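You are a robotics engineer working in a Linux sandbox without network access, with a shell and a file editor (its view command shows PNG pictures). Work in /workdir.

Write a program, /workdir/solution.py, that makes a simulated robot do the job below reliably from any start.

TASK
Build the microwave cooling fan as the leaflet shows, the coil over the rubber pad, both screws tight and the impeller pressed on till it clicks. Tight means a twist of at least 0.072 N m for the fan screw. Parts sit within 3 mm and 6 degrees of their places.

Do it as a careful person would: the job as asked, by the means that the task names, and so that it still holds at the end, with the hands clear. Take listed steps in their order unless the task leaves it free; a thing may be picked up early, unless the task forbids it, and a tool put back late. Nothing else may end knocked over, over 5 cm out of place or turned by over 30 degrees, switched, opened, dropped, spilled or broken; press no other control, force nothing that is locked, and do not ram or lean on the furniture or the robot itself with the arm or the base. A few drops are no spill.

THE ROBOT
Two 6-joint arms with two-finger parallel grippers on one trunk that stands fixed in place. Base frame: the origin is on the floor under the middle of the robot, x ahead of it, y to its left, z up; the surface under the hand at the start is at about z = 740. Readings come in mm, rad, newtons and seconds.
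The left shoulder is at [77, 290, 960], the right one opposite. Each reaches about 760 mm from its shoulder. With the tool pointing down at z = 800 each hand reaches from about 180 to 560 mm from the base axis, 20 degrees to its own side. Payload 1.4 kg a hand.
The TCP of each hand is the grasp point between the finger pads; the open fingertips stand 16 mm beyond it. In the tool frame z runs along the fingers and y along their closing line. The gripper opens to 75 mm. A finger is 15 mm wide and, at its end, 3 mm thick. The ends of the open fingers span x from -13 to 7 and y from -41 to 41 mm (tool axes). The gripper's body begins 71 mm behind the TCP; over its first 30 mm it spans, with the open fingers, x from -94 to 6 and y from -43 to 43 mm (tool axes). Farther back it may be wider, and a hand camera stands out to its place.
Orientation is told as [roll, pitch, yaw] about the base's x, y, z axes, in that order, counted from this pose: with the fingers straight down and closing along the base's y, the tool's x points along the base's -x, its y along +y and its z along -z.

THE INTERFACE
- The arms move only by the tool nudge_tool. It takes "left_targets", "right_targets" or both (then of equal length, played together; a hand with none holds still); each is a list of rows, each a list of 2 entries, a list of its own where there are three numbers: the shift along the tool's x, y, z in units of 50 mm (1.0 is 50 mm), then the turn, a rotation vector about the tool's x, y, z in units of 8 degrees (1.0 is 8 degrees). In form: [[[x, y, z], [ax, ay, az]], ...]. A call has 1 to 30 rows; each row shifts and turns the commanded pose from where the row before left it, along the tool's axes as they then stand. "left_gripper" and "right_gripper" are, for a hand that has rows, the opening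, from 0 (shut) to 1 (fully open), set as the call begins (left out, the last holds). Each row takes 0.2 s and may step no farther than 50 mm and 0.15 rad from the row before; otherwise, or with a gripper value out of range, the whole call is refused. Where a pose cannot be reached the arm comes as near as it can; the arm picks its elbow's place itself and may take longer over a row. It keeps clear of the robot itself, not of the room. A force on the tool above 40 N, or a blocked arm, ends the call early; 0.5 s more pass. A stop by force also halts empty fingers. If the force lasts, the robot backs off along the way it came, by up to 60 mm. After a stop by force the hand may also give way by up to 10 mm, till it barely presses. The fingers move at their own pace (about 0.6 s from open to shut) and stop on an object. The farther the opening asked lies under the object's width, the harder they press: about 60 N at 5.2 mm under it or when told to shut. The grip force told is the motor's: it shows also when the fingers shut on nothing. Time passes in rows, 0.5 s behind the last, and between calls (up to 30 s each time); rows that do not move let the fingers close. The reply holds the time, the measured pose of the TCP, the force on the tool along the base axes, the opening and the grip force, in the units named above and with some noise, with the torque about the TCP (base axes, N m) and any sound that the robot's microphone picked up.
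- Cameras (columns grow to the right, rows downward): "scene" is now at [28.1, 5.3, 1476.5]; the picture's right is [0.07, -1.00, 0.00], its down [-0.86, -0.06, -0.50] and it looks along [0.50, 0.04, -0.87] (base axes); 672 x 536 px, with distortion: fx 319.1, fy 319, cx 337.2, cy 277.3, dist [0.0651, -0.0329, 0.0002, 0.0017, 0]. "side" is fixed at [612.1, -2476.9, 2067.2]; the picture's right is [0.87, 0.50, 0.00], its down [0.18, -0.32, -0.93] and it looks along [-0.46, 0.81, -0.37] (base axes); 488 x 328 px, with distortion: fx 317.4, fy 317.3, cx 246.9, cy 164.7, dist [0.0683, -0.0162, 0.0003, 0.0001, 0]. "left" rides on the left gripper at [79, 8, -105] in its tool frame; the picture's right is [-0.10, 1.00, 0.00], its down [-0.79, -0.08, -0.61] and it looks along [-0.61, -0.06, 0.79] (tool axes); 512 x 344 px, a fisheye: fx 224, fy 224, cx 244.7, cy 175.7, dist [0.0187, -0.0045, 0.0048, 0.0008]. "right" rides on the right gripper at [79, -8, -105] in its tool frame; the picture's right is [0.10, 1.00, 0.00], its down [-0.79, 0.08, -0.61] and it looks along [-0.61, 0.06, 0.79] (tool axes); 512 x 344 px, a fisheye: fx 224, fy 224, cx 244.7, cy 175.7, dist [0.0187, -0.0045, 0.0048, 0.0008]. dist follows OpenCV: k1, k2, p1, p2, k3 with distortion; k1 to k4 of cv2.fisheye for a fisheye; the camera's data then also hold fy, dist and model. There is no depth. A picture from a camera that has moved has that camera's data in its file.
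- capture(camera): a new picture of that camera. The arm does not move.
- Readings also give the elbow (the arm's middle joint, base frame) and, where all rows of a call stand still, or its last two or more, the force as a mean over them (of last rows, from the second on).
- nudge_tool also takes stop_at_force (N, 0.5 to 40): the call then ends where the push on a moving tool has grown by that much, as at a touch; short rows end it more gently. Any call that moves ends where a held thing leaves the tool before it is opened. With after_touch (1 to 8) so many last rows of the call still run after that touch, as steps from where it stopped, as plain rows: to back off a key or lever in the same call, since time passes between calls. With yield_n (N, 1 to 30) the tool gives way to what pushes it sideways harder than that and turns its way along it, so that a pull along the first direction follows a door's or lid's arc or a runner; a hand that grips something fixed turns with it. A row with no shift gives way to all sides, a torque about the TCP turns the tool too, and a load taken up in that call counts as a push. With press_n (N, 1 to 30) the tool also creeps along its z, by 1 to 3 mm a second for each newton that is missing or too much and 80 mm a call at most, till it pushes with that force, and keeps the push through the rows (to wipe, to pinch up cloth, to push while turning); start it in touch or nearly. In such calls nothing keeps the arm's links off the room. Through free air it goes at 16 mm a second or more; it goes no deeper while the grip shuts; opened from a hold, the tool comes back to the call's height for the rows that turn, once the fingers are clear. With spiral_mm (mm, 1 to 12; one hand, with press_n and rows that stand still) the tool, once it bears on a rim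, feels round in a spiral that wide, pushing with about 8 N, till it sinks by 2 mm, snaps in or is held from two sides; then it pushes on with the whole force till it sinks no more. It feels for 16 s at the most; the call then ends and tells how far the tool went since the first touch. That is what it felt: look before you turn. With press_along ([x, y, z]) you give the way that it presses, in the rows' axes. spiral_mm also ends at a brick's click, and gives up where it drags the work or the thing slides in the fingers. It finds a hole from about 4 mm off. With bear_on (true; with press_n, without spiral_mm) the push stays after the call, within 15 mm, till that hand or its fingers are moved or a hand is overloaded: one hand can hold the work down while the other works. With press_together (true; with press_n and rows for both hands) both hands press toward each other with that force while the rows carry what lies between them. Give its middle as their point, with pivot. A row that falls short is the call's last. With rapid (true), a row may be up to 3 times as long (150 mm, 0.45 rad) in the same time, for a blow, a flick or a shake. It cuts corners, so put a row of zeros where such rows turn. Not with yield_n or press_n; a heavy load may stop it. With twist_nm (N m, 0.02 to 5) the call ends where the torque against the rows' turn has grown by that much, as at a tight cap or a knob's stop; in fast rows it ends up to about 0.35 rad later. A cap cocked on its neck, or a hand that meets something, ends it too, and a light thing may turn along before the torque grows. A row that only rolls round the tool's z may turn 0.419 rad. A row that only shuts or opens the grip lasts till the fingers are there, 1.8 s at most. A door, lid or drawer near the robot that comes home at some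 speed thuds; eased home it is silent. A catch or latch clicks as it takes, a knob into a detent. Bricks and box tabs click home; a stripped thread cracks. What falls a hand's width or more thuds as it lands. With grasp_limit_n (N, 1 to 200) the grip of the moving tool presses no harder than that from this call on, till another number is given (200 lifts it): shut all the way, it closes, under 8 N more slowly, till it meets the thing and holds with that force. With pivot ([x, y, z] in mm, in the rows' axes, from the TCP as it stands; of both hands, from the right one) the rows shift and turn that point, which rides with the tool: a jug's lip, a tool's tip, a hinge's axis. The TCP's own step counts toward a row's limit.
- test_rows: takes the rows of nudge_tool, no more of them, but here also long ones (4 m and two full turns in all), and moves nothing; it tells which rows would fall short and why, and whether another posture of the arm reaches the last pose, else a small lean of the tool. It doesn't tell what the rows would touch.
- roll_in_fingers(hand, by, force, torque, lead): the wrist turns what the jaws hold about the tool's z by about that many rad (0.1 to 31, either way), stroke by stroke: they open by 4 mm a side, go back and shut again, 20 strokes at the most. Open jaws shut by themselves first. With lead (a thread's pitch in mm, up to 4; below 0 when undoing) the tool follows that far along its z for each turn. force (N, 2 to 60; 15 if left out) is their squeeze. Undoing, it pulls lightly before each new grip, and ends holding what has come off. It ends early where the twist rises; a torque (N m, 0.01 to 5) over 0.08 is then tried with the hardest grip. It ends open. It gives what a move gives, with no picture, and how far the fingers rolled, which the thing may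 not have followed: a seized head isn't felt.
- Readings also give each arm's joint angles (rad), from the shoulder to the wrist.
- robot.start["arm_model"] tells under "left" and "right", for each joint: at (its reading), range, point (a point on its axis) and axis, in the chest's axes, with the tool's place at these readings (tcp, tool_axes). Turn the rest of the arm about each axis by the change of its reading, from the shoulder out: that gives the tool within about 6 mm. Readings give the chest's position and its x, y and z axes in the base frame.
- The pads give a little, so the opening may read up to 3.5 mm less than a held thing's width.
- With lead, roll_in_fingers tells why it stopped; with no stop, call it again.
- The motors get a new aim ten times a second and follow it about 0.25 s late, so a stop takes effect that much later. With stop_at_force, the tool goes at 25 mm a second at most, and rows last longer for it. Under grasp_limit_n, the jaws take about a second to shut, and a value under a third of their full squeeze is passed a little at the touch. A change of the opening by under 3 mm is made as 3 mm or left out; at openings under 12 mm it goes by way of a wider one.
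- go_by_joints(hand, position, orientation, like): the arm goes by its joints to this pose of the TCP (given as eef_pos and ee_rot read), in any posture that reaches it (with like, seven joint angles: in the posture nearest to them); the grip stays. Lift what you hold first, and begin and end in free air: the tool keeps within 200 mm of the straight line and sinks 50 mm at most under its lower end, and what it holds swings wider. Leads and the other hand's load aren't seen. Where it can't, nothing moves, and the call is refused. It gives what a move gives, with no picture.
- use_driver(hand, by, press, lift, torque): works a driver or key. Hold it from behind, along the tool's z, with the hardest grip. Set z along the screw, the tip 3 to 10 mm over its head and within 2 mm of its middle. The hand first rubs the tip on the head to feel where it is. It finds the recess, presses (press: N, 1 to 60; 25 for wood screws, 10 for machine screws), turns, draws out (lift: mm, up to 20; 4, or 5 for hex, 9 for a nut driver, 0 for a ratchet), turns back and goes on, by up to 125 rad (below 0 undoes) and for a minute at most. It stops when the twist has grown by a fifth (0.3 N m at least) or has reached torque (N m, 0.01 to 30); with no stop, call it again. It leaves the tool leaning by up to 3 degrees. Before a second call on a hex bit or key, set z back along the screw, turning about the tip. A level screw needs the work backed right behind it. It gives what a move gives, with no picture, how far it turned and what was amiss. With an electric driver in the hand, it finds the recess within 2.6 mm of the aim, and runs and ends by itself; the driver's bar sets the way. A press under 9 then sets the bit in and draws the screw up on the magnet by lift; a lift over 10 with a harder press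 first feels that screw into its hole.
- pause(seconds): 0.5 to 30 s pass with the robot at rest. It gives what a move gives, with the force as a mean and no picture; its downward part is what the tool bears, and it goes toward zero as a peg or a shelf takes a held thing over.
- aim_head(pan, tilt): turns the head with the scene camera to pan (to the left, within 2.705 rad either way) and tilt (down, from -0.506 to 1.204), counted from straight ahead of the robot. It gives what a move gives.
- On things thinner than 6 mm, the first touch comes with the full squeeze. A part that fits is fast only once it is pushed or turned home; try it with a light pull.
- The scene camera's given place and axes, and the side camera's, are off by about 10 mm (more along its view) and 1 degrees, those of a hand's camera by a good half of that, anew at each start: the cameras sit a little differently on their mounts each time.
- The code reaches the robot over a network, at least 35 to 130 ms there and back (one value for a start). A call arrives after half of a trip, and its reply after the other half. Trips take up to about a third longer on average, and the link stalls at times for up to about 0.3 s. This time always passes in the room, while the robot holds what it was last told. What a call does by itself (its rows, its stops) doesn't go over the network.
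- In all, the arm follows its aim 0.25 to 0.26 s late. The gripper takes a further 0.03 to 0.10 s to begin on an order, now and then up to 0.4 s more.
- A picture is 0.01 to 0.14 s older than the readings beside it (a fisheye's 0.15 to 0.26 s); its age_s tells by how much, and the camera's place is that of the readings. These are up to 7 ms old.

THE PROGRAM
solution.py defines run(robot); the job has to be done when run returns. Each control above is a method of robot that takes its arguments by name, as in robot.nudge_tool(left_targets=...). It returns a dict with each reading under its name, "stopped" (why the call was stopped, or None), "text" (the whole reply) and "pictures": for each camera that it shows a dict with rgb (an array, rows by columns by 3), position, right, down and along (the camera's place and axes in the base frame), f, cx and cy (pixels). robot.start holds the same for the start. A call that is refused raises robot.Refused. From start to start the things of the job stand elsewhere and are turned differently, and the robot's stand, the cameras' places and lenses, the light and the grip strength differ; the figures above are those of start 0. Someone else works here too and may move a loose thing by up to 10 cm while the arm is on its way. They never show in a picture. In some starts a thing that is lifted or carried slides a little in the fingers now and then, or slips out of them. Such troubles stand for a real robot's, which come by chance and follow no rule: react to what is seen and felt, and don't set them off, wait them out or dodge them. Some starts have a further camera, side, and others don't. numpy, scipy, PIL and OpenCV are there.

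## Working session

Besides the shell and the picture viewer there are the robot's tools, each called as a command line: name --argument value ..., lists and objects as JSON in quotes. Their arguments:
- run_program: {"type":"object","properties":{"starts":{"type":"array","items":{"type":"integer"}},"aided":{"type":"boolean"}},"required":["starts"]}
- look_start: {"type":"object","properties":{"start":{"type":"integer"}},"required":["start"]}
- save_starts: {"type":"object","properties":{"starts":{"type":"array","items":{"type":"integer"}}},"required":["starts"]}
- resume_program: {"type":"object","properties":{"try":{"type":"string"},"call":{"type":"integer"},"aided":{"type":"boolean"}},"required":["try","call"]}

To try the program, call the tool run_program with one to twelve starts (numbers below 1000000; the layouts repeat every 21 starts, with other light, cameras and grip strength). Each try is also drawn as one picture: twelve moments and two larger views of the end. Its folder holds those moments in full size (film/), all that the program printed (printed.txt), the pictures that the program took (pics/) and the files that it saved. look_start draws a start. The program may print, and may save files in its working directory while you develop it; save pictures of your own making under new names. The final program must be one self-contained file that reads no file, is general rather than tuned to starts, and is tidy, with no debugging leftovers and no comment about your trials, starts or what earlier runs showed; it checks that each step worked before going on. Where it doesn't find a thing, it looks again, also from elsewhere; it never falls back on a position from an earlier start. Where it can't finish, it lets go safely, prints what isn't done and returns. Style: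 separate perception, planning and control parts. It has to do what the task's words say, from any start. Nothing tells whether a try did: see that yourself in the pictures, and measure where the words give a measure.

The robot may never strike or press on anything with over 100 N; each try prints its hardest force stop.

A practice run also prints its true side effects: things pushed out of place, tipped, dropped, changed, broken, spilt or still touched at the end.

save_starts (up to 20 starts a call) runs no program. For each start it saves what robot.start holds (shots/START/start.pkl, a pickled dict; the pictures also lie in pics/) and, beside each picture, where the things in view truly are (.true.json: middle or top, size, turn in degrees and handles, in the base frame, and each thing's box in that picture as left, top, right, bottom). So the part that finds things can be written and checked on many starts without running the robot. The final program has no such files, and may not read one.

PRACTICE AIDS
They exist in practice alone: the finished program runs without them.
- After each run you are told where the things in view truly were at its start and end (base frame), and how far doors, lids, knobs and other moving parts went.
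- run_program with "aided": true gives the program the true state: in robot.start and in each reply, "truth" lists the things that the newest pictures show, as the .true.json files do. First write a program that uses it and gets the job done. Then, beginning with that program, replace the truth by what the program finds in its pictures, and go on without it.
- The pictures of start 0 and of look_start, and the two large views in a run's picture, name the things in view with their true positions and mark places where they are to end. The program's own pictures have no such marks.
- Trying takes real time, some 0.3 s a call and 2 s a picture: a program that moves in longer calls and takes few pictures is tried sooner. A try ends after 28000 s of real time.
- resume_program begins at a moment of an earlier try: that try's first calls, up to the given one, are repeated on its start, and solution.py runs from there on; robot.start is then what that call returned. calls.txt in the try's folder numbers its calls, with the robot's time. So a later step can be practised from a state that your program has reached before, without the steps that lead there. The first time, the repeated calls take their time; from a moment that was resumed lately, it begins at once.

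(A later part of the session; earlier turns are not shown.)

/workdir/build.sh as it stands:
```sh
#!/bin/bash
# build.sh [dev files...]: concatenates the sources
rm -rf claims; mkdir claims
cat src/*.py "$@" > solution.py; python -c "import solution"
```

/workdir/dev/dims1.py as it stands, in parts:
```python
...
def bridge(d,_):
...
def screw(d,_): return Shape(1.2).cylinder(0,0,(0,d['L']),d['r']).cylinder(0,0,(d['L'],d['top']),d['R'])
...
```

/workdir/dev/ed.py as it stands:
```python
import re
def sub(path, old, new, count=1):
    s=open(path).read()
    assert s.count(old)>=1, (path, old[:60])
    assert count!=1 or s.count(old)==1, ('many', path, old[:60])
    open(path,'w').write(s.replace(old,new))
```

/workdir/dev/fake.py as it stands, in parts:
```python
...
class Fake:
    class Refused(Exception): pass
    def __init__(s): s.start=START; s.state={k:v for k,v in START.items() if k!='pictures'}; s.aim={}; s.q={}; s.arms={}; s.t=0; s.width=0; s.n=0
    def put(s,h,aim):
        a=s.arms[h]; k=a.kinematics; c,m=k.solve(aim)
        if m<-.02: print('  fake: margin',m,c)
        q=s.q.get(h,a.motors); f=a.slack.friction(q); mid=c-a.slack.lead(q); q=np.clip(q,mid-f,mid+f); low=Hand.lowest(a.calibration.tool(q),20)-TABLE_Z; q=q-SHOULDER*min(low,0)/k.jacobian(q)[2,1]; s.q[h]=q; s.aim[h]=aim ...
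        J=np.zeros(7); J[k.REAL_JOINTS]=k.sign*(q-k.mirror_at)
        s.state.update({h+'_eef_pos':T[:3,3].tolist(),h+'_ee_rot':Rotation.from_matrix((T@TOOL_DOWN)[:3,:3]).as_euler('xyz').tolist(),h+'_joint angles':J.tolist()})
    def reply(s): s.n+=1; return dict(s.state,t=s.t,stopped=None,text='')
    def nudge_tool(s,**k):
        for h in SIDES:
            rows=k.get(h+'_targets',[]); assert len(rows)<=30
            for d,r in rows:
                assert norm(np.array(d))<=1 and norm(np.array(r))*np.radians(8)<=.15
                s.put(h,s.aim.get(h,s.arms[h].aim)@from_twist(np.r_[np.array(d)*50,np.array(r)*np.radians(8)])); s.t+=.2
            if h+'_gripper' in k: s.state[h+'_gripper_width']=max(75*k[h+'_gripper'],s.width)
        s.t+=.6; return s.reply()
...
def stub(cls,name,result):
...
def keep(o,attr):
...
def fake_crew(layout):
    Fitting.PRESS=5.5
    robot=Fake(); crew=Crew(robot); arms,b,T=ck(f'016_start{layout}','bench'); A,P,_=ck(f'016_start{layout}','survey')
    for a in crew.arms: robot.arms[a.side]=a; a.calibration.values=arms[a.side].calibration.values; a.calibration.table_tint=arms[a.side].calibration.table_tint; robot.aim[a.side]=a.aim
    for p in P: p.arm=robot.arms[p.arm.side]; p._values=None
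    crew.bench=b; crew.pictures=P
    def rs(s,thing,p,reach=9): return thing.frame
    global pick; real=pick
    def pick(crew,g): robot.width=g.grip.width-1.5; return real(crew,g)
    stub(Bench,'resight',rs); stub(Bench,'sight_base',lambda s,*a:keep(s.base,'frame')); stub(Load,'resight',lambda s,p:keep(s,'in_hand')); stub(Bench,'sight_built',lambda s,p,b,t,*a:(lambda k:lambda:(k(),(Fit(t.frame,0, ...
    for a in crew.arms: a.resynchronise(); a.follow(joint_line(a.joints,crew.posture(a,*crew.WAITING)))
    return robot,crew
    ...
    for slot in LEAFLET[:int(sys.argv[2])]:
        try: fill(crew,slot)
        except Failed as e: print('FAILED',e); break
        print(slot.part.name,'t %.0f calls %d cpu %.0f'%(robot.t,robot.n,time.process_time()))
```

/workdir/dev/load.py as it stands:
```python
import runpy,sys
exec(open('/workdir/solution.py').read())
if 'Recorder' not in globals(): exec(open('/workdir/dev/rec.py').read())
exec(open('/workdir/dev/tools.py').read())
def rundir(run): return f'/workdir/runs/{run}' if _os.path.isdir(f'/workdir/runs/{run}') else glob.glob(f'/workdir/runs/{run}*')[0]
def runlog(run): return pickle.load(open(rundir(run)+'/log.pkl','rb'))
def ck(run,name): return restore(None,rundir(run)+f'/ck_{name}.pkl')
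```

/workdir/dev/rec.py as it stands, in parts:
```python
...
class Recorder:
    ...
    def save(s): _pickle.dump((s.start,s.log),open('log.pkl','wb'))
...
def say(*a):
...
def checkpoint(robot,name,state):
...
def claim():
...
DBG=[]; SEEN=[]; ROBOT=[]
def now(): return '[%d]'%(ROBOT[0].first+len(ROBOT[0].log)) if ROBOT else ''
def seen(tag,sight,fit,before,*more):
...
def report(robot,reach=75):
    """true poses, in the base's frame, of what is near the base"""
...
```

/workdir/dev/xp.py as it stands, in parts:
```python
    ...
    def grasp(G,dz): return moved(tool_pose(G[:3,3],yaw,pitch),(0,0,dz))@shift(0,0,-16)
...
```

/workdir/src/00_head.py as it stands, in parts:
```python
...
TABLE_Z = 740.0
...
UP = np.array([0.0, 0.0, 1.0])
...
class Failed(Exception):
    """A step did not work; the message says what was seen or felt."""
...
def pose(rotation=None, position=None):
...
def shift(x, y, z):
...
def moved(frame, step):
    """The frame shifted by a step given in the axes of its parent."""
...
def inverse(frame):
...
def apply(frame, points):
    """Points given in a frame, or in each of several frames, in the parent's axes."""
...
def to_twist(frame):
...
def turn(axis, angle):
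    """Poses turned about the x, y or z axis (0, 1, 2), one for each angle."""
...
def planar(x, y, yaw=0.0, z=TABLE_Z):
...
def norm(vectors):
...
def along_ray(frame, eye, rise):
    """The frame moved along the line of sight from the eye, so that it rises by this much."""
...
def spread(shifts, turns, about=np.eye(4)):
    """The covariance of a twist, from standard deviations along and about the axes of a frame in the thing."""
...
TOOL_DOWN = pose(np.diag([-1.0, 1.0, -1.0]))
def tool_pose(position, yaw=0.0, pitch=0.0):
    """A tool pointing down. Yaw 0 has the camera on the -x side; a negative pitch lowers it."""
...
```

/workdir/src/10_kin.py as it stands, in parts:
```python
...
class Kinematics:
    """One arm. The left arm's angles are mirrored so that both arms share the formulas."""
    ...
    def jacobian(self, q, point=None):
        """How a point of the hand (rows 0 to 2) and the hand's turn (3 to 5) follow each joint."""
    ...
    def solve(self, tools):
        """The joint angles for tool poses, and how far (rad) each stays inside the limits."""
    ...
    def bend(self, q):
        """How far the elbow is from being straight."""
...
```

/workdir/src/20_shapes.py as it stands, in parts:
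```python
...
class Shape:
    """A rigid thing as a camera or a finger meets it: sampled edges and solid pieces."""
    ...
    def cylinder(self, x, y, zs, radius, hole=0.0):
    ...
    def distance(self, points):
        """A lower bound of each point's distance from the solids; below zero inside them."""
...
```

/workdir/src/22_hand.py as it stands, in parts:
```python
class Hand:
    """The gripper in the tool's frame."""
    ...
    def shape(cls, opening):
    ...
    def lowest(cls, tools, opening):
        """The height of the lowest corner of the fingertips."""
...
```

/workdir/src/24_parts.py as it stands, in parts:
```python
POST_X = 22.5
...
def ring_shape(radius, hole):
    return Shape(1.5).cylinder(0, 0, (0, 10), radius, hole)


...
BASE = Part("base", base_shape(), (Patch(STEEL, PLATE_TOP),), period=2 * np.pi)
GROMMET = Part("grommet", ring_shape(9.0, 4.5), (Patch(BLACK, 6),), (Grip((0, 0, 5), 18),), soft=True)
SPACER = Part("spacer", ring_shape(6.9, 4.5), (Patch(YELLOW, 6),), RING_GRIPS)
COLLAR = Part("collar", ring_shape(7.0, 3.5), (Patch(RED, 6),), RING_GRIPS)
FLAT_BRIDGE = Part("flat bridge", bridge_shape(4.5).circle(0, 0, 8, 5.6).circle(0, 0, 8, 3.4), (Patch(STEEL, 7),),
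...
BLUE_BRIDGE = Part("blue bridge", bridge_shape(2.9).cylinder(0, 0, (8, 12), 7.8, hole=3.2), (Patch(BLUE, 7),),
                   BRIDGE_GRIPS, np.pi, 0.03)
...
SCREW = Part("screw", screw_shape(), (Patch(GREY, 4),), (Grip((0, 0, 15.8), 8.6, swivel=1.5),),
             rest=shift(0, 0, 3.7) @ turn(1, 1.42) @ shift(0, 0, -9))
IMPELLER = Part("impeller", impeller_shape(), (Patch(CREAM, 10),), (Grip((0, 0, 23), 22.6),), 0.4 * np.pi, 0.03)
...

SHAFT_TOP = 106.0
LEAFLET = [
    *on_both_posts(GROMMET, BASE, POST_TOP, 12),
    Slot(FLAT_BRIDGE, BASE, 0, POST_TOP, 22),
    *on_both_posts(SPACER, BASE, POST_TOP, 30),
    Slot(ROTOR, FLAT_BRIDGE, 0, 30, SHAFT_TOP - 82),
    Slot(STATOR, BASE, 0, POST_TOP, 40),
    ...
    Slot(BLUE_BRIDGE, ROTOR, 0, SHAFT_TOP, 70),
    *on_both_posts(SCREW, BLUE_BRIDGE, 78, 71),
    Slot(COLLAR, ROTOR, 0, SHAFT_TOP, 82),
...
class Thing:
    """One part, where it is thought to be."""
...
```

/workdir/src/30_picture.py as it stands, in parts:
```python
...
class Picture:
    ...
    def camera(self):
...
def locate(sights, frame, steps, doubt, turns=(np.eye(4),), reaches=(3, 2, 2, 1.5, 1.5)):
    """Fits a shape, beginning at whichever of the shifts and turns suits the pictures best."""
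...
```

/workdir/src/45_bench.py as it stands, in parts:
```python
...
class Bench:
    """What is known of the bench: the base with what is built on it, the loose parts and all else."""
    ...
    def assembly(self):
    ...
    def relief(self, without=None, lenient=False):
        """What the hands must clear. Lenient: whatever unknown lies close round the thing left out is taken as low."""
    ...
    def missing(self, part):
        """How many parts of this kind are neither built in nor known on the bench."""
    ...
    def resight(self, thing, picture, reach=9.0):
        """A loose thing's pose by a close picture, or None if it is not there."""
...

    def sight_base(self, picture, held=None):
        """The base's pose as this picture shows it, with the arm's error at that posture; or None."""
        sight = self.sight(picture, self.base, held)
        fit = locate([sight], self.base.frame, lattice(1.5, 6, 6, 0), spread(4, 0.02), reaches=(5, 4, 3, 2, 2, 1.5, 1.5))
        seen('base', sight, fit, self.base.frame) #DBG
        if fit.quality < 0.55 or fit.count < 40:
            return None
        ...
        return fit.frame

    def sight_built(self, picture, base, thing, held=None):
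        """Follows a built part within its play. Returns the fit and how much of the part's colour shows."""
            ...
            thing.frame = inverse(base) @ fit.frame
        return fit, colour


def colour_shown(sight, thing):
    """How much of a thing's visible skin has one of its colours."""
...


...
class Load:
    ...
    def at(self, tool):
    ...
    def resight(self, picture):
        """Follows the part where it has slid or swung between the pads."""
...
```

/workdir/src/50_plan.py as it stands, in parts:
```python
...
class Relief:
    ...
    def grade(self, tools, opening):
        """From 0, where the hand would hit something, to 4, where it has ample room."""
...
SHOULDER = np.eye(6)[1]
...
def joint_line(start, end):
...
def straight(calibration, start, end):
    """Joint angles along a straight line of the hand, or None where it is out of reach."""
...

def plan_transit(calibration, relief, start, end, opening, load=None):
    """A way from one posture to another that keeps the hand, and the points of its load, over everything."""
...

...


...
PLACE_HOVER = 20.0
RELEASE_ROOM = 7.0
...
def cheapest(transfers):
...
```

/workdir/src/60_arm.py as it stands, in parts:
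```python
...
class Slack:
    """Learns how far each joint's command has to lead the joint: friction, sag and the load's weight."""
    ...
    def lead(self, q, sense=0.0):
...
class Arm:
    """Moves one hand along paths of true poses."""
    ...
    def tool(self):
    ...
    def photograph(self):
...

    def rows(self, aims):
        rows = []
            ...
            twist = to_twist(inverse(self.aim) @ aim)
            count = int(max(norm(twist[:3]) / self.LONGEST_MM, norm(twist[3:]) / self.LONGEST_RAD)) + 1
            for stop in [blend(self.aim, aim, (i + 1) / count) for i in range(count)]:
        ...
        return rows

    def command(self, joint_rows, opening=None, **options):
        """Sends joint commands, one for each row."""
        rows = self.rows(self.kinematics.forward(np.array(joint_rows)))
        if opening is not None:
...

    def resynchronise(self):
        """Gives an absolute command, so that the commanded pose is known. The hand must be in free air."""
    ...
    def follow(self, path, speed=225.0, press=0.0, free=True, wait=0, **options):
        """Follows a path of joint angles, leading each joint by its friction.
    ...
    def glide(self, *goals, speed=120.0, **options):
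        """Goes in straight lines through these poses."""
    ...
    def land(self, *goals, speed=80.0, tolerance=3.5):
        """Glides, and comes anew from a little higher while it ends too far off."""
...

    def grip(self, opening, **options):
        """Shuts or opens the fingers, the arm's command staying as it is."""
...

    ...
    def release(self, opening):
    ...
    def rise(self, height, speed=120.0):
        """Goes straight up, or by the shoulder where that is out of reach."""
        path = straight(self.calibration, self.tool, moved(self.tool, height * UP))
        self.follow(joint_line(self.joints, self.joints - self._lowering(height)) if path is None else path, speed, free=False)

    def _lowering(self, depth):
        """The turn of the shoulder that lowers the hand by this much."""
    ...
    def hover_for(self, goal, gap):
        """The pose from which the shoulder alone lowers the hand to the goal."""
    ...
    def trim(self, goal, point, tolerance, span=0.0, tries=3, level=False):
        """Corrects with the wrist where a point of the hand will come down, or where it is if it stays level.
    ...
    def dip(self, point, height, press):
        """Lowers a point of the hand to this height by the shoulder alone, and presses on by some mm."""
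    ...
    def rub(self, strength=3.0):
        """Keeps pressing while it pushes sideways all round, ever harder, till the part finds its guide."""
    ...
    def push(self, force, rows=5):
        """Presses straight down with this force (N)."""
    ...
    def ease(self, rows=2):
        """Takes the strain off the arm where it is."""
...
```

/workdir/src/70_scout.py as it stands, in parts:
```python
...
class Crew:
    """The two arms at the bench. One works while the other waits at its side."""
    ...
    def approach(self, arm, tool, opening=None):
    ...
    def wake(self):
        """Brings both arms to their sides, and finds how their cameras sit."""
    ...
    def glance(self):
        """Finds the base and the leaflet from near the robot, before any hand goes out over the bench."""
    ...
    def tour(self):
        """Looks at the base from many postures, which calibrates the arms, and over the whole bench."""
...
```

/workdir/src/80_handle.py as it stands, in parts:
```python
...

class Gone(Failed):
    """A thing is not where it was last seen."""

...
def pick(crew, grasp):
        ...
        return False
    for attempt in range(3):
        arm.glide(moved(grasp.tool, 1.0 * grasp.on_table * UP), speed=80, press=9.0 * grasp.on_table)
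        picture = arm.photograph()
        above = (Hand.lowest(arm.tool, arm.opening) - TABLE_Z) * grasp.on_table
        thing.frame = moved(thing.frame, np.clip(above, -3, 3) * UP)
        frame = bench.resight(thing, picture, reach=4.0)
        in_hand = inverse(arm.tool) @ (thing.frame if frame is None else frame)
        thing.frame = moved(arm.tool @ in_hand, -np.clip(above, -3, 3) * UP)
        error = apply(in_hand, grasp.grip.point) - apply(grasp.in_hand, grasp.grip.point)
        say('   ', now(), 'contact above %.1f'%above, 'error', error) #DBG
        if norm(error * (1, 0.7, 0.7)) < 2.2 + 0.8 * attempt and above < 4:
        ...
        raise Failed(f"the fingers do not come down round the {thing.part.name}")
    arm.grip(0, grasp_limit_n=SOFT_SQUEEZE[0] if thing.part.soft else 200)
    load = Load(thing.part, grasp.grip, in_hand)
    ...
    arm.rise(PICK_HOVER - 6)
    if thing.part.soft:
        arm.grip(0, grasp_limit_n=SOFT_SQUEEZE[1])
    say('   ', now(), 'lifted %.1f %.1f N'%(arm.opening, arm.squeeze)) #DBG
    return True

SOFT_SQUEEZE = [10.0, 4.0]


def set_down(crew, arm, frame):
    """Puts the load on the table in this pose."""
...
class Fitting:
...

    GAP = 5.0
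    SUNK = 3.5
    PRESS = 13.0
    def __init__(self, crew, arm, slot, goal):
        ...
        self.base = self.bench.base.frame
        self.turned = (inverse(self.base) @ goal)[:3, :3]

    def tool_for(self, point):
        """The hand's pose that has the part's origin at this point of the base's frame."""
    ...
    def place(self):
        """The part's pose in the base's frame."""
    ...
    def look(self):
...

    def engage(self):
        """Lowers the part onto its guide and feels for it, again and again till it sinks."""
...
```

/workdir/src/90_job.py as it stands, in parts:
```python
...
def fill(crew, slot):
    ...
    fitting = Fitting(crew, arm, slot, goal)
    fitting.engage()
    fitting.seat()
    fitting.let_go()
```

```bash
cd /workdir; cat > /tmp/e.py <<'EOF'
exec(open('/workdir/dev/ed.py').read())
sub('src/24_parts.py',"return Shape(1.5).cylinder(0, 0, (0, 10), radius, hole)","return Shape(1.5).cylinder(0, 0, (0.5, 9.75), radius, hole)")
sub('src/24_parts.py',"ring_shape(9.0, 4.5)","ring_shape(8.9, 4.4)")
sub('src/24_parts.py',"ring_shape(6.9, 4.5)","ring_shape(6.8, 4.55)")
sub('src/24_parts.py',"ring_shape(7.0, 3.5)","ring_shape(6.9, 3.5)")
H='src/80_handle.py'
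s=open(H).read()
a=s.index('    for attempt in range(3):\n        arm.glide(moved(grasp.tool'); b=s.index('    arm.grip(0, grasp_limit_n=SOFT')
s=s[:a]+'''    for attempt in range(3):
        in_hand = close_in(bench, grasp)
        error = apply(in_hand, grasp.grip.point) - apply(grasp.in_hand, grasp.grip.point)
        say('   ', now(), 'in hand error', error) #DBG
        if norm(error * (1, 0.6, 0.6)) < 2.0 + 0.8 * attempt:
            break
        arm.rise(16)
    else:
        raise Failed(f"the fingers do not come down round the {thing.part.name}")
'''+s[b:]
s=s.replace('SOFT_SQUEEZE[0] if thing.part.soft else 200','SOFT_SQUEEZE if thing.part.soft else 200')
s=s.replace('''    if thing.part.soft:
        arm.grip(0, grasp_limit_n=SOFT_SQUEEZE[1])
''','')
s=s.replace('''SOFT_SQUEEZE = [10.0, 4.0]
''','''def close_in(bench, grasp):
    """Brings the open fingers down round a thing. Returns its pose in the tool's frame."""
    arm, thing = grasp.arm, grasp.thing
    arm.land(arm.hover_for(grasp.tool, GAP * grasp.on_table))
    frame = bench.resight(thing, arm.photograph(), reach=4.0)
    thing.frame = thing.frame if frame is None else frame
    if arm.trim(grasp.tool, Hand.PAD, 1.0, level=not grasp.on_table) > 4 or not grasp.on_table:
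        return inverse(arm.tool) @ thing.frame
    arm.dip(Hand.PAD, apply(grasp.tool, Hand.PAD)[2], 9.0)
    picture = arm.photograph()
    above = Hand.lowest(arm.tool, arm.opening) - TABLE_Z
    error = np.clip(above, -3, 3) * UP
    lifted = Thing(thing.part, along_ray(thing.frame, picture.camera[:3, 3], error[2]))
    frame = bench.resight(lifted, picture, reach=4.0)
    say('   ', now(), 'contact above %.1f'%above) #DBG
    return inverse(arm.tool) @ (lifted.frame if frame is None else frame)
''')
s=s.replace('''class Gone(Failed):''','''SOFT_SQUEEZE = 10.0
GAP = 5.0


class Gone(Failed):''')
s=s.replace("    GAP = 5.0\n    SUNK","    SUNK")
a=s.index('    def engage(self):')
s=s[:a]+'''    def come_over(self):
        """Brings the part over the assembly."""
        self.crew.approach(self.arm, self.tool_for(self.bench.entry(self.slot) * (1, 1, 0) + (self.bench.top + PLACE_HOVER) * UP))
        self.look()

    def touch_down(self):
        """Lowers the part onto its guide as exactly as may be, and rubs it about if it does not sink."""
        arm, entry = self.arm, self.bench.entry(self.slot)
        over = [self.tool_for(entry * (1, 1, 0) + (self.place[2, 3] - 10) * UP)] * bool(self.depth < -32)
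        arm.land(*over, arm.hover_for(self.tool_for(entry), GAP), speed=60)
        self.look()
        goal, origin = self.tool_for(self.bench.entry(self.slot)), self.load.in_hand[:3, 3]
        miss = arm.trim(goal, origin, 0.35, span=POST_X * self.slot.part.keyed)
        arm.dip(origin, apply(goal, origin)[2], self.PRESS)
        say('   ', now(), 'trim miss %.2f dip depth %.1f'%(miss, self.depth), self.place[:3,3]-self.bench.entry(self.slot)) #DBG
        if self.depth < self.SUNK:
            arm.rub()
            say('   ', now(), 'rub depth %.1f'%self.depth, self.place[:3,3]-self.bench.entry(self.slot)) #DBG

    def engage(self):
        """Feels for the guide, again and again till the part sinks onto it."""
        arm, slot, load = self.arm, self.slot, self.load
        for attempt in range(7):
            self.touch_down()
            picture = self.look()
            if self.depth > self.SUNK and norm((self.place[:3, 3] - self.bench.entry(slot))[:2]) < 2.5:
                return
            if slot.part is IMPELLER and self.press_home():
                return
            if abs(self.depth) < self.SUNK:
                touching = along_ray(load.at(arm.tool).frame, picture.camera[:3, 3], 0.7 * self.depth)
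                load.in_hand = inverse(arm.tool) @ touching
            arm.rise(13 + max(self.depth, 0))
        raise Failed(f"the {slot.part.name} does not go onto the {slot.guide.name}")

    def press_home(self):
        """Pushes ever harder. Returns whether the part has clicked."""
        arm = self.arm
        arm.heard = ""
        for force in (10, 16, 22, 28, 33):
            arm.push(force)
            say('   ', now(), 'push', force, self.place[:3,3]-self.slot.frame[:3,3], arm.reply[arm.side+'_ft_force']) #DBG
            if "click" in arm.heard:
                break
        arm.ease(5)
        self.clicked = "click" in arm.heard
        return self.clicked

    def seat(self):
        """Slides the part down its guide, shaking it free where it sticks."""
        arm, slot = self.arm, self.slot
        if slot.part is IMPELLER:
            return self.clicked or self.press_home()
        arm.glide(self.tool_for(slot.frame[:3, 3] + UP), speed=50, press=7.0)
        for attempt in range(3):
            say('   ', now(), 'seat', self.place[:3,3]-slot.frame[:3,3], arm.reply[arm.side+'_ft_force']) #DBG
            if self.place[2, 3] < slot.seat + (1.0 if slot.part is BLUE_BRIDGE else 4.0):
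                return
            arm.rub()
            arm.push(6.0 + 3 * attempt)
        say('    NOT SEATED') #DBG

    def let_go(self):
        arm = self.arm
        self.look() #DBG
        self.bench.built.append(Thing(self.slot.part, pose(self.turned, self.slot.frame[:3, 3])))
        arm.ease()
        arm.release(self.load.grip.width + RELEASE_ROOM)
        arm.rise(max(TABLE_Z + self.bench.top + 12 - Hand.lowest(arm.tool, arm.opening), 25))
        picture = arm.photograph()
        base = self.bench.sight_base(picture)
        if base is not None:
            self.bench.sight_built(picture, base, self.bench.built[-1])
'''
s=s.replace("        self.turned = (inverse(self.base) @ goal)[:3, :3]\n","        self.turned = (inverse(self.base) @ goal)[:3, :3]\n        self.clicked = False\n")
open(H,'w').write(s)
sub('src/90_job.py',"    fitting.engage()\n","    fitting.come_over()\n    fitting.engage()\n")
EOF
python /tmp/e.py
cat > dev/r2.py <<'EOF'
def run(robot):
    robot=Recorder(robot); ROBOT.append(robot); k=claim(); crew=Crew(robot)
    try:
        crew.wake()
        if k==0: trunk(robot,crew)
        crew.glance(); crew.tour(); checkpoint(robot,'0',crew)
        say('missing',[p.name for p in Bench.SEARCH_ORDER if crew.bench.missing(p)])
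        for i,slot in enumerate(LEAFLET[:11]):
            fill(crew,slot); report(robot); checkpoint(robot,str(i+1),crew)
    except Failed as e: say('FAILED',e); report(robot)
    finally: checkpoint(robot,'end',crew); robot.save()
def trunk(robot,crew):
    arm=crew.arms[1]; out=[]
    for y in (-200,-100,0,80):
        for yaw in (-.9,0,.9,1.8):
            for z,pitch in ((757,0),(757,.4),(900,0)):
                goals=[tool_pose((x,y,z),yaw,pitch) for x in range(330,120,-10)]
                rows=[]; at=arm.aim
                for g in goals:
                    t=to_twist(inverse(at)@g); rows.append([(t[:3]/50).tolist(),(t[3:]/np.radians(8)).tolist()]); at=g
                try: out.append((y,yaw,z,pitch,robot._r.test_rows(right_targets=rows)['text']))
                except Exception as e: out.append((y,yaw,z,pitch,str(e)))
                robot.first+=1
    _pickle.dump(out,open('trunk.pkl','wb'))
EOF
./build.sh dev/rec.py dev/r2.py; (python dev/fake.py 5 14 2>&1 | tail -16) & (python dev/fake.py 1 14 2>&1 | tail -16); wait
```

```text
grommet t 38 calls 26 cpu 3
grommet t 80 calls 54 cpu 4
flat bridge t 113 calls 76 cpu 5
spacer t 142 calls 97 cpu 6
spacer t 182 calls 121 cpu 8
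rotor t 213 calls 141 cpu 9
stator t 242 calls 162 cpu 10
spacer t 272 calls 183 cpu 10
FAILED the fingers do not come down round the spacer
grommet t 35 calls 25 cpu 3
grommet t 66 calls 47 cpu 5
flat bridge t 104 calls 74 cpu 6
spacer t 139 calls 96 cpu 8
spacer t 168 calls 117 cpu 9
rotor t 198 calls 137 cpu 10
stator t 232 calls 158 cpu 11
spacer t 260 calls 179 cpu 12
spacer t 292 calls 201 cpu 13
blue bridge t 329 calls 224 cpu 14
screw t 358 calls 245 cpu 15
FAILED the fingers do not come down round the screw
```

```bash
cd /workdir; (python dev/fake.py 5 14 v 2>&1 | tail -22 | cut -c1-150); echo;  (python dev/fake.py 1 14 v 2>&1 | tail -22| cut -c1-150)
```

```text
     closed 12.5 0.1 N [-0.28  0.   17.46]
     lifted 12.5 0.1 N
     look: off entry [ 0.9  -0.18 52.77] turn [ 0. -1.  2.] open 12.5
     land  [ 0.42  0.79 -0.22]
     look: off entry [ 0.71 -1.34  4.76] turn [-10.  -0.   1.] open 12.5
     wrist  left [  0.   5. -13.] short [ 0.   0.2 -0.8] lead [ 2. 22. 21.]
     trim miss 0.15 dip depth 4.7 [ 0.    1.28 -4.69]
     look: off entry [ 0.    1.28 -4.69] turn [14.  4. 13.] open 12.5
     seat [ 0.81  2.11 -5.19] [0.6, 0.1, -0.3]
     look: off entry [  0.81   2.11 -17.19] turn [15.  0.  3.] open 12.5
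spacer t 272 calls 183 cpu 10
 PLAN spacer left  cost 1.7 [586.59 -46.23 744.87] tilt 0.70 0.70 J6 1.0 grip 14
     land  [-0.58 -0.29 -0.38]
     contact above 1.5
     in hand error [ 3.7   0.89 -3.1 ]
     land  [-0.59 -0.31 -0.38]
     contact above 1.5
     in hand error [ 3.7   0.89 -3.1 ]
     land  [-0.59 -0.3  -0.38]
     contact above 1.5
     in hand error [ 3.7   0.89 -3.09]
FAILED the fingers do not come down round the spacer

     trim miss 0.04 dip depth 4.7 [ 1.17 -0.78 -4.73]
     look: off entry [ 1.17 -0.78 -4.73] turn [-9. -6. -0.] open 7.1
     seat [ 2.15 -0.69 -5.75] [1.3, 0.7, -0.6]
     look: off entry [-42.85  -0.69 -12.75] turn [ -9. -11.  -1.] open 7.1
screw t 358 calls 245 cpu 16
 PLAN screw right relay cost 2.2 [ 427.24 -180.39  743.68] tilt 0.00 0.00 J6 1.7 grip 8.6
     land  [-0.27  0.08 -0.08]
     contact above 1.5
     in hand error [1.12 0.51 0.06]
     closed 7.1 0.0 N [16.74  0.   14.76]
     lifted 7.1 0.0 N
 PLAN screw right  cost 1.2 [273.42 -63.34 743.72] tilt 0.70 0.72 J6 1.5 grip 8.6
     land  [-0.24 -0.1  -0.17]
     contact above 1.3
     in hand error [ 3.72  0.88 -3.02]
     land  [-0.25 -0.09 -0.16]
     contact above 1.3
     in hand error [ 3.72  0.87 -3.02]
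     land  [-0.25 -0.09 -0.17]
     contact above 1.3
     in hand error [ 3.72  0.87 -3.02]
FAILED the fingers do not come down round the screw
```

```bash
cd /workdir; cat > /tmp/e.py <<'EOF'
exec(open('/workdir/dev/ed.py').read())
H='src/80_handle.py'
s=open(H).read()
a=s.index('    above = Hand.lowest(arm.tool, arm.opening) - TABLE_Z'); b=s.index('def set_down')
s=s[:a]+'''    above = Hand.lowest(arm.tool, arm.opening) - Hand.lowest(grasp.tool, arm.opening)
    say('   ', now(), 'contact above %.1f'%above) #DBG
    if abs(above) < 4:
        thing.frame = along_ray(thing.frame, picture.camera[:3, 3], above)
    bench.follow(thing, picture)
    return inverse(arm.tool) @ thing.frame


'''+s[b:]
s=s.replace('''    frame = bench.resight(thing, arm.photograph(), reach=4.0)
    thing.frame = thing.frame if frame is None else frame
''','''    bench.follow(thing, arm.photograph())
''')
open(H,'w').write(s)
sub('src/45_bench.py','''    def sight_base(self''','''    def follow(self, thing, picture):
        """Betters the pose of a loose thing that is known to lie near it."""
        frame = self.resight(thing, picture, reach=4.0)
        thing.frame = thing.frame if frame is None else frame

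    def sight_base(self''')
sub('dev/fake.py',"low=Hand.lowest(a.calibration.tool(q),20)-TABLE_Z;","low=Hand.lowest(a.calibration.tool(q-Arm.WIND_UP*np.clip(c-q+.02*SHOULDER,-.08,.08)),20)-TABLE_Z;")
EOF
python /tmp/e.py; ./build.sh dev/rec.py dev/r2.py; (python dev/fake.py 5 14 2>&1 | tail -3) & (python dev/fake.py 1 14 2>&1 | tail -3); wait;  (python dev/fake.py 3 14 2>&1 | tail -3) & (python dev/fake.py 9 14 2>&1 | tail -3); wait
```

```text
screw t 405 calls 271 cpu 14
collar t 435 calls 292 cpu 15
impeller t 471 calls 316 cpu 16
screw t 412 calls 276 cpu 18
collar t 438 calls 297 cpu 19
impeller t 470 calls 321 cpu 21
screw t 423 calls 278 cpu 17
collar t 453 calls 299 cpu 19
impeller t 491 calls 324 cpu 20
screw t 484 calls 318 cpu 26
collar t 521 calls 342 cpu 27
impeller t 562 calls 367 cpu 29
```

```bash
cd /workdir; cat > src/55_swing.py <<'EOF'


# ======================================================================
# Planning: turning a screw with the wrist
# ======================================================================

SCREW_PAD = np.array([2.5, 0.0, 14.0])
SCREW_OPENING = 15.5
SCREW_HEAD = 4.5


@dataclass
class Swing:
    """A posture round a screw, and the range of the last joint over which the wrist alone can turn it."""

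    arm: object
    joints: np.ndarray
    rolls: np.ndarray
    cost: float


def wrist_path(arm, joints, axis, rolls):
    """Postures that differ in the wrist alone, one for each roll, and keep the pads on a vertical axis."""
    path = np.tile(joints, (len(rolls), 1))
    path[:, 5] = rolls
    for _ in range(5):
        pads = apply(arm.calibration.tool(path), SCREW_PAD)
        effects = arm.kinematics.jacobian(path, pads)[:, :2, 3:5]
        path[:, 3:5] += np.linalg.solve(effects, (axis - pads)[:, :2, None])[..., 0]
    return path


def plan_swing(arm, foot, obstacles, relief):
    """The best strokes round a screw that stands on this spot, among these points of the assembly; or None."""
    outward = foot - arm.kinematics.root
    facing = turn(2, np.arctan2(outward[1], outward[0]))
    upright = turn(1, -np.arctan2(Kinematics.HAND[0] + SCREW_PAD[0], Kinematics.HAND[2] + SCREW_PAD[2])) @ TOOL_DOWN
    rolls, swings = np.arange(-1.95, 2.0, 0.1), []
    for forward, sideways in itertools.product(np.arange(-0.12, 0.33, 0.06), (-0.08, 0, 0.08)):
        tool = shift(*foot + 3 * UP) @ facing @ turn(1, -forward) @ turn(0, sideways) @ upright @ shift(*-SCREW_PAD)
        joints, margin = arm.calibration.joints(tool)
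        if min(margin, arm.calibration.joints(moved(tool, 18 * UP))[1]) < 0.025:
            continue
        path = wrist_path(arm, joints, foot, rolls)
        tools = arm.calibration.tool(path)
        lowest = Hand.lowest(tools, SCREW_OPENING)
        highest = apply(tools, [(SCREW_PAD[0], y, Hand.TIP + Hand.SKIN) for y in (-4.3, 4.3)])[..., 2].max(-1)
        tools[:, 2, 3] += foot[2] - lowest
        room = Hand.shape(SCREW_OPENING).distance(apply(inverse(tools), obstacles)).min(-1)
        usable = (room > 0.3) & (arm.kinematics.margin(path) > 0.02) & (relief.grade(moved(tools, 35 * UP), SCREW_OPENING) > 0)
        stretch = max(1 - arm.kinematics.bend(joints) / 0.6, 0)
        for first, last in itertools.combinations(range(len(rolls)), 2):
            window = slice(first, last + 1)
            if 5 <= last - first <= 18 and usable[window].all():
                cover = SCREW_HEAD - highest[window].max() + lowest[window].min()
                cost = (15 / (last - first) + 0.8 * max(3.2 - cover, 0) ** 2 + stretch ** 2
                        + 0.25 * max(2.5 - room[window].min(), 0) ** 2)
                swings.append(Swing(arm, path[(first + last) // 2], rolls[window], cost))
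                swings[-1].info=(forward,sideways,cover,room[window].min(),arm.kinematics.bend(joints)) #DBG
    return cheapest(swings)


def plan_screwing(arms, bench, screw):
    """The best way to turn a screw that stands in its place in the assembly, or None."""
    others = [thing for thing, built in zip(bench.assembly[1:], bench.built) if built is not screw]
    foot = apply(bench.base.frame, np.r_[screw.frame[:2, 3], BRIDGE_TOP])
    points = np.vstack([apply(thing.frame, thing.part.shape.skin) for thing in others])
    obstacles = points[points[:, 2] > foot[2] + 1.5][::3]
    return cheapest(plan_swing(arm, foot, obstacles, bench.relief()) for arm in arms)
EOF
cat > /tmp/e.py <<'EOF'
exec(open('/workdir/dev/ed.py').read())
sub('src/24_parts.py','SHAFT_TOP = 106.0\n','SHAFT_TOP = 106.0\nBRIDGE_TOP = 78.0\n')
sub('src/24_parts.py','BLUE_BRIDGE, 78, 71','BLUE_BRIDGE, BRIDGE_TOP, 71')
EOF
python /tmp/e.py; ./build.sh dev/rec.py dev/r2.py; cat > dev/g3.py <<'EOF'
exec(open('/workdir/dev/fake.py').read().split("if __name__")[0])
robot,crew=fake_crew(1); b=crew.bench; b.loose=[]; b.clutter*=0
import json
for k in range(21):
    f=glob.glob(f'/workdir/shots/{k}/**/*.true.json',recursive=True); B=None
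    for x in f:
        d=json.load(open(x)); d=d['things'] if isinstance(d,dict) else d
        for t in d:
            if t['name']=='fan base': B=t
    b.base.frame=planar(*B['centre'][:2],np.radians(B['yaw'])); b.built=[Thing(s.part,s.frame) for s in LEAFLET[:12]]
    out=[]; t=time.time()
    for s in b.built[10:]:
        w=plan_screwing(crew.arms,b,s); out.append('none' if w is None else '%s c%.1f %.1f..%.1f '%(w.arm.side[0],w.cost,w.rolls[0],w.rolls[-1])+'f%.2f s%.2f cover %.1f room %.1f bend %.2f'%w.info)
    print(k,' | '.join(out),'%.1fs'%(time.time()-t))
EOF
python dev/g3.py
```

```text
0 r c1.3 0.7..2.0 f-0.06 s0.08 cover 2.8 room 2.8 bend 0.50 | r c1.6 -0.7..0.7 f0.00 s0.00 cover 2.7 room 1.5 bend 0.44 1.2s
1 r c1.3 -0.7..0.7 f-0.06 s0.00 cover 2.6 room 2.4 bend 0.70 | r c1.3 0.7..2.0 f-0.06 s0.08 cover 2.8 room 2.6 bend 0.94 1.9s
2 r c1.3 0.7..2.0 f-0.06 s0.08 cover 2.8 room 2.3 bend 0.71 | r c1.4 -0.7..0.7 f0.00 s0.00 cover 2.7 room 1.7 bend 0.58 1.0s
3 l c1.3 -1.9..-0.6 f-0.06 s-0.08 cover 2.8 room 2.7 bend 0.68 | r c1.3 0.7..2.0 f-0.06 s0.08 cover 2.8 room 2.5 bend 0.72 1.9s
4 r c1.3 -0.7..0.6 f0.00 s0.00 cover 2.7 room 2.4 bend 1.01 | r c1.4 0.9..2.0 f-0.06 s0.08 cover 3.1 room 2.4 bend 1.21 1.7s
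5 r c1.3 0.8..2.0 f-0.06 s0.08 cover 3.0 room 2.4 bend 1.57 | l c1.3 -1.9..-0.6 f-0.06 s-0.08 cover 2.8 room 2.8 bend 0.93 2.0s
6 l c1.7 1.0..2.0 f-0.06 s0.08 cover 3.1 room 2.3 bend 0.32 | l c2.7 -0.3..0.6 f0.12 s0.00 cover 2.1 room 3.5 bend 0.38 1.1s
7 r c1.3 0.7..2.0 f-0.06 s0.08 cover 2.8 room 2.6 bend 0.95 | r c1.3 -0.7..0.7 f-0.06 s0.00 cover 2.6 room 2.3 bend 0.81 1.3s
8 l c1.4 -0.5..0.8 f-0.06 s0.00 cover 2.7 room 2.5 bend 0.60 | l c1.3 -1.9..-0.6 f-0.06 s-0.08 cover 2.8 room 2.5 bend 0.91 1.4s
9 l c1.3 -1.9..-0.6 f-0.06 s-0.08 cover 2.8 room 2.5 bend 0.89 | r c1.3 0.7..2.0 f-0.06 s0.08 cover 2.8 room 2.6 bend 0.62 1.9s
10 r c1.4 -0.7..0.7 f-0.06 s0.00 cover 2.6 room 2.3 bend 0.45 | r c1.3 0.7..2.0 f-0.06 s0.08 cover 2.8 room 2.5 bend 0.78 1.6s
11 r c1.4 -1.9..-0.7 f-0.06 s-0.08 cover 2.8 room 2.5 bend 0.79 | l c1.3 -1.9..-0.6 f-0.06 s-0.08 cover 2.8 room 2.2 bend 1.61 1.9s
12 l c4.6 -0.2..0.5 f0.18 s0.00 cover 1.9 room 0.5 bend 0.50 | l c3.0 -0.4..0.3 f0.06 s0.00 cover 2.5 room 1.5 bend 0.32 0.9s
13 l c1.3 -0.5..0.8 f0.00 s0.00 cover 2.8 room 3.7 bend 1.16 | l c1.5 -1.9..-0.9 f-0.06 s-0.08 cover 3.3 room 2.4 bend 1.34 1.7s
14 r c1.4 -1.9..-0.8 f-0.06 s-0.08 cover 3.0 room 2.3 bend 0.60 | r c1.9 -0.5..0.5 f0.06 s0.00 cover 2.6 room 3.7 bend 0.40 1.0s
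15 r c1.3 0.8..2.0 f-0.06 s0.08 cover 3.0 room 2.9 bend 1.55 | r c1.4 -0.7..0.7 f0.00 s0.00 cover 2.7 room 1.8 bend 1.57 1.1s
16 l c2.7 -0.2..0.5 f0.12 s0.00 cover 2.4 room 3.0 bend 0.51 | l c1.6 1.0..2.0 f-0.06 s0.08 cover 3.1 room 2.1 bend 0.45 1.2s
17 l c1.4 0.9..2.0 f-0.06 s0.08 cover 2.9 room 2.4 bend 1.15 | l c1.3 -1.9..-0.6 f-0.06 s-0.08 cover 2.8 room 2.4 bend 0.84 1.4s
18 l c4.9 -0.4..0.1 f0.18 s0.08 cover 1.7 room 2.9 bend 0.37 | l c3.7 1.3..2.0 f0.06 s0.08 cover 1.8 room 2.9 bend 0.50 0.8s
19 r c1.4 -0.7..0.7 f0.00 s0.00 cover 2.7 room 1.8 bend 0.63 | r c1.4 -1.9..-0.7 f-0.06 s-0.08 cover 2.8 room 2.4 bend 0.81 1.7s
20 l c2.2 1.1..2.0 f0.00 s0.08 cover 2.4 room 3.0 bend 0.47 | l c3.6 -0.3..0.3 f0.12 s0.00 cover 2.2 room 2.5 bend 0.32 1.3s
```

```bash
cd /workdir; cat > src/85_screw.py <<'EOF'


class Screwing:
    """Turns a standing screw down with the fingers, till they slip on its head with a twist that is tight enough."""

    LEAST_TWIST = 0.11
    WIDE = 22.0

    def __init__(self, crew, screw):
        self.crew, self.bench, self.screw = crew, crew.bench, screw
        self.swing = plan_screwing(crew.arms, crew.bench, screw)
        if self.swing is None:
            raise Failed("no hand can turn the screw where it stands")
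        self.arm, self.base = self.swing.arm, self.bench.base.frame
        say(now(), 'SWING', self.arm.side, self.swing.rolls[[0,-1]], np.array(self.swing.info)) #DBG

    @property
    def foot(self):
        return apply(self.base, np.r_[self.screw.frame[:2, 3], BRIDGE_TOP])

    def look(self):
        picture = self.arm.photograph()
        self.base = self.bench.sight_base(picture)
        if self.base is None:
            raise Gone(self.bench.base)
        self.bench.sight_screw(picture, self.base, self.screw)

    def path(self):
        return wrist_path(self.arm, self.arm.joints, self.foot, self.swing.rolls)

    def come_round(self):
        """Brings the open fingers down round the head, a little over the bridge."""
        arm, tool = self.arm, self.arm.calibration.tool(self.swing.joints)
        self.crew.approach(arm, raised(arm.calibration, tool, 36), self.WIDE)
        self.look()
        tool = moved(tool, self.foot - apply(tool, SCREW_PAD))
        tool = moved(tool, (self.foot[2] + 4.5 - Hand.lowest(tool, SCREW_OPENING)) * UP)
        arm.land(raised(arm.calibration, tool, 12), tool, speed=60)
        self.look()

    def stroke(self, squeeze, press=0.0):
        """Goes back with open fingers, grips and turns. Returns the twist that the wrist exerts at the end."""
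        arm, path = self.arm, self.path()
        arm.sweep(path[path[:, 5] < arm.joints[5]][::-1], wait=2, opening=SCREW_OPENING, grasp_limit_n=200)
        back = apply(arm.tool, SCREW_PAD) - self.foot #DBG
        arm.grip(0, grasp_limit_n=squeeze)
        held = arm.opening, arm.squeeze, apply(arm.tool, SCREW_PAD) - self.foot #DBG
        path = self.path()
        arm.sweep(path[1:], press=press)
        twist = Slack.STIFFNESS[3:] * (path[-1] - arm.joints)[3:] @ (path[-1] - path[-2])[3:] / (path[-1, 5] - path[-2, 5])
        say('   ', now(), 't%.0f'%arm.reply['t'], 'back', back.round(1), 'held %.1f %.0fN'%held[:2], held[2].round(1), 'end', (apply(arm.tool, SCREW_PAD) - self.foot).round(1), 'low %.1f'%(Hand.lowest(arm.tool,arm.opening)-self.foot[2]), 'twist %.3f'%twist, 'Mz', arm.reply[arm.side+'_moment'][2], screws(arm.robot)) #DBG
        return twist

    def touch_bridge(self):
        arm = self.arm
        arm.grip(SCREW_OPENING, grasp_limit_n=200)
        arm.sweep(self.path()[len(self.swing.rolls) // 2:][::-1])
        arm.dip(SCREW_PAD, apply(arm.tool, SCREW_PAD)[2] + self.foot[2] - Hand.lowest(arm.tool, arm.opening), 8.0)
        arm.ease()
        say('    touched', Hand.lowest(arm.tool,arm.opening)-self.foot[2]) #DBG

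    def run(self):
        self.come_round()
        for _ in range(4):
            self.stroke(12, press=6.0)
        self.touch_bridge()
        self.look()
        twists = []
        for count in range(64):
            twists.append(self.stroke(14))
            if len(twists) > 5 and min(twists[-2:]) > np.median(twists) + 0.045:
                break
            if count % 8 == 7:
                self.touch_bridge()
                self.look()
        for squeeze in SQUEEZES:
            self.stroke(squeeze)
        self.arm.release(self.WIDE - 4)
        self.arm.rise(42)
        self.look()
EOF
cat > /tmp/e.py <<'EOF'
exec(open('/workdir/dev/ed.py').read())
A='src/60_arm.py'
sub(A,'''    def rows(self, aims):''','''    def rows(self, aims, stretch):''')
sub(A,"norm(twist[3:]) / self.LONGEST_RAD)) + 1","norm(twist[3:]) / self.LONGEST_RAD) / stretch) + 1")
sub(A,"rows = self.rows(self.kinematics.forward(np.array(joint_rows)))","rows = self.rows(self.kinematics.forward(np.array(joint_rows)), 3 if options.get(\"rapid\") else 1)")
sub(A,'''    def grip(self, opening''','''    def sweep(self, path, press=0.0, wait=0, **options):
        """Turns the wrist quickly along a path, after waiting some rows. The shoulder may press down meanwhile."""
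        stops = np.vstack([self.joints, path[(len(path) - 1) % 2::2]])
        steps = np.diff(stops, axis=0) * (0, 0, 0, 1, 1, 1)
        senses = np.clip(steps / self.SMALLEST_MOVE, -1, 1) + SHOULDER * bool(press)
        rows = [q + self.slack.lead(q, sense) + self._lowering(press) for q, sense in zip(stops[1:], senses)]
        resting = [q + self.slack.lead(q) for q in stops[[0, -1]]]
        self.command([resting[0]] * wait + rows + [rows[-1], resting[1]], rapid=True, **options)

    def grip(self, opening''')
sub(A,'''        path = straight(self.calibration, self.tool, moved(self.tool, height * UP))
        self.follow(joint_line(self.joints, self.joints - self._lowering(height)) if path is None else path, speed, free=False)
''','''        path = straight(self.calibration, self.tool, raised(self.calibration, self.tool, height))
        self.follow(joint_line(self.joints, self.joints - self._lowering(height)) if path is None else path, speed, free=False)
''')
P='src/50_plan.py'
sub(P,'''def plan_transit(''','''def raised(calibration, tool, height):
    """The pose this much higher: straight up as far as that is in easy reach, and the rest by the shoulder."""
    shares = np.linspace(1, 0, 9)
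    joints, margins = calibration.joints(np.array([moved(tool, share * height * UP) for share in shares]))
    k = np.argmax(margins >= min(margins[-1], 0.04))
    return calibration.tool(joints[k] + SHOULDER * (1 - shares[k]) * height / calibration.kinematics.jacobian(joints[k])[2, 1])


def plan_transit(''')
sub('src/45_bench.py','''def colour_shown(''','''    def sight_screw(self, picture, base, screw):
        """Follows a screw down its hole."""
        frame = base @ screw.frame
        sight = self.sight(picture, Thing(SCREW, frame))
        heights = np.arange(BRIDGE_TOP - 14.5, BRIDGE_TOP - 4, 0.5) - screw.frame[2, 3]
        fit = locate([sight], frame, heights[:, None] * base[:3, 2], spread((0.3, 0.3, 1.0), 1e-3))
        seen('screw', sight, fit, frame, (inverse(base)@fit.frame)[:3,3]) #DBG
        if fit.quality > 0.4:
            screw.frame = moved(screw.frame, ((inverse(base) @ fit.frame) - screw.frame)[2, 3] * UP)
        return fit.quality


def colour_shown(''')
sub('src/45_bench.py','''        return fit, colour


    def''','''        return fit, colour

    def''')
EOF
python /tmp/e.py; cat >> dev/rec.py <<'EOF'
def screws(robot): return ' '.join('(z%d y%d t%d)'%(t['centre'][2]-740,t['yaw'],t['tilt']) for t in robot.truth or [] if t['name']=='fan screw' and t['centre'][2]>790)
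SQUEEZES=[14,20,20]
EOF
python - <<'EOF'
s=open('/workdir/dev/r2.py').read()
s=s.replace('''        for i,slot in enumerate(LEAFLET[:11]):
            fill(crew,slot); report(robot); checkpoint(robot,str(i+1),crew)
''','''        for i,slot in enumerate(LEAFLET):
            fill(crew,slot); report(robot); checkpoint(robot,str(i+1),crew)
            if slot.part is SCREW:
                SQUEEZES[:]=[14,20,20,26,32,40,50,60] if i==11 and k%2 else [14,20,20]
                Screwing(crew,crew.bench.built[-1]).run(); report(robot); checkpoint(robot,str(i+1)+'t',crew)
''')
open('/workdir/dev/r2.py','w').write(s)
s=open('/workdir/dev/fake.py').read()
s=s.replace("assert norm(np.array(d))<=1 and norm(np.array(r))*np.radians(8)<=.15","assert norm(np.array(d))<=1+2*k.get('rapid',0) and norm(np.array(r))*np.radians(8)<=.15+.3*k.get('rapid',0)")
s=s.replace("        try: fill(crew,slot)\n","        try:\n            fill(crew,slot)\n            if slot.part is SCREW: robot.width=7; Screwing(crew,crew.bench.built[-1]).run()\n")
s=s.replace("s.width=0; s.n=0","s.width=0; s.n=0; s.truth=[]")
s=s.replace("    for a in crew.arms: a.resynchronise()","    stub(Bench,'sight_screw',lambda s,p,b,t:keep(t,'frame'))\n    for a in crew.arms: a.resynchronise()")
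open('/workdir/dev/fake.py','w').write(s)
EOF
./build.sh dev/rec.py dev/r2.py; python dev/fake.py 5 14 v > /tmp/f.txt 2>&1; grep -A12 SWING /tmp/f.txt | head -14 | cut -c1-170; tail -3 /tmp/f.txt
```

```text
 SWING right [0.85 1.95] [-0.06  0.08  3.19  2.45  1.51]
     land  [ 0.3  -0.4  -0.04]
     t379 back [-0.1 -0.1  8.7] held 7.0 0N [-0.1 -0.1  8.7] end [-2.  -1.3  1.9] low -1.9 twist 0.007 Mz 0.0 
     t385 back [ 0.1 -0.1  2.3] held 7.0 0N [ 0.1 -0.1  2.3] end [-2.1 -1.4 -4.5] low -8.3 twist 0.007 Mz 0.0 
     t390 back [ 0.1 -0.1 -4.1] held 7.0 0N [ 0.1 -0.1 -4.1] end [ -2.2  -1.5 -10.8] low -14.8 twist 0.007 Mz 0.0 
     t396 back [  0.1  -0.1 -10.5] held 7.0 0N [  0.1  -0.1 -10.5] end [ -2.3  -1.5 -17.3] low -21.2 twist 0.007 Mz 0.0 
    touched -21.360930954971423
     t406 back [ -0.   -0.2 -16.9] held 7.0 0N [ -0.   -0.2 -16.9] end [ -0.    0.2 -17. ] low -20.9 twist 0.007 Mz 0.0 
     t412 back [ -0.   -0.2 -16.9] held 7.0 0N [ -0.   -0.2 -16.9] end [ -0.    0.2 -17. ] low -20.9 twist 0.007 Mz 0.0 
     t417 back [ -0.   -0.2 -16.9] held 7.0 0N [ -0.   -0.2 -16.9] end [ -0.    0.2 -17. ] low -20.9 twist 0.007 Mz 0.0 
     t423 back [ -0.   -0.2 -16.9] held 7.0 0N [ -0.   -0.2 -16.9] end [ -0.    0.2 -17. ] low -20.9 twist 0.007 Mz 0.0 
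     t429 back [ -0.   -0.2 -16.9] held 7.0 0N [ -0.   -0.2 -16.9] end [ -0.    0.2 -17. ] low -20.9 twist 0.007 Mz 0.0 
     t434 back [ -0.   -0.2 -16.9] held 7.0 0N [ -0.   -0.2 -16.9] end [ -0.    0.2 -17. ] low -20.9 twist 0.007 Mz 0.0 
--
     push 33 [-18.84 -43.66 -97.85] [1.3, 0.7, -0.6]
     look: off entry [ -24.77  -42.03 -122.16] turn [-203.  103.  -17.] open 21.1
impeller t 1387 calls 849 cpu 36
```

```bash
cd /workdir; free -m | head -2; df -h . | tail -1; du -sh runs store
```

```text
               total        used        free      shared  buff/cache   available
Mem:            3984         355        3505          13         346        3628
/dev/vda        252G  2.7G   79G   4% /
1.1G	runs
78M	store
```

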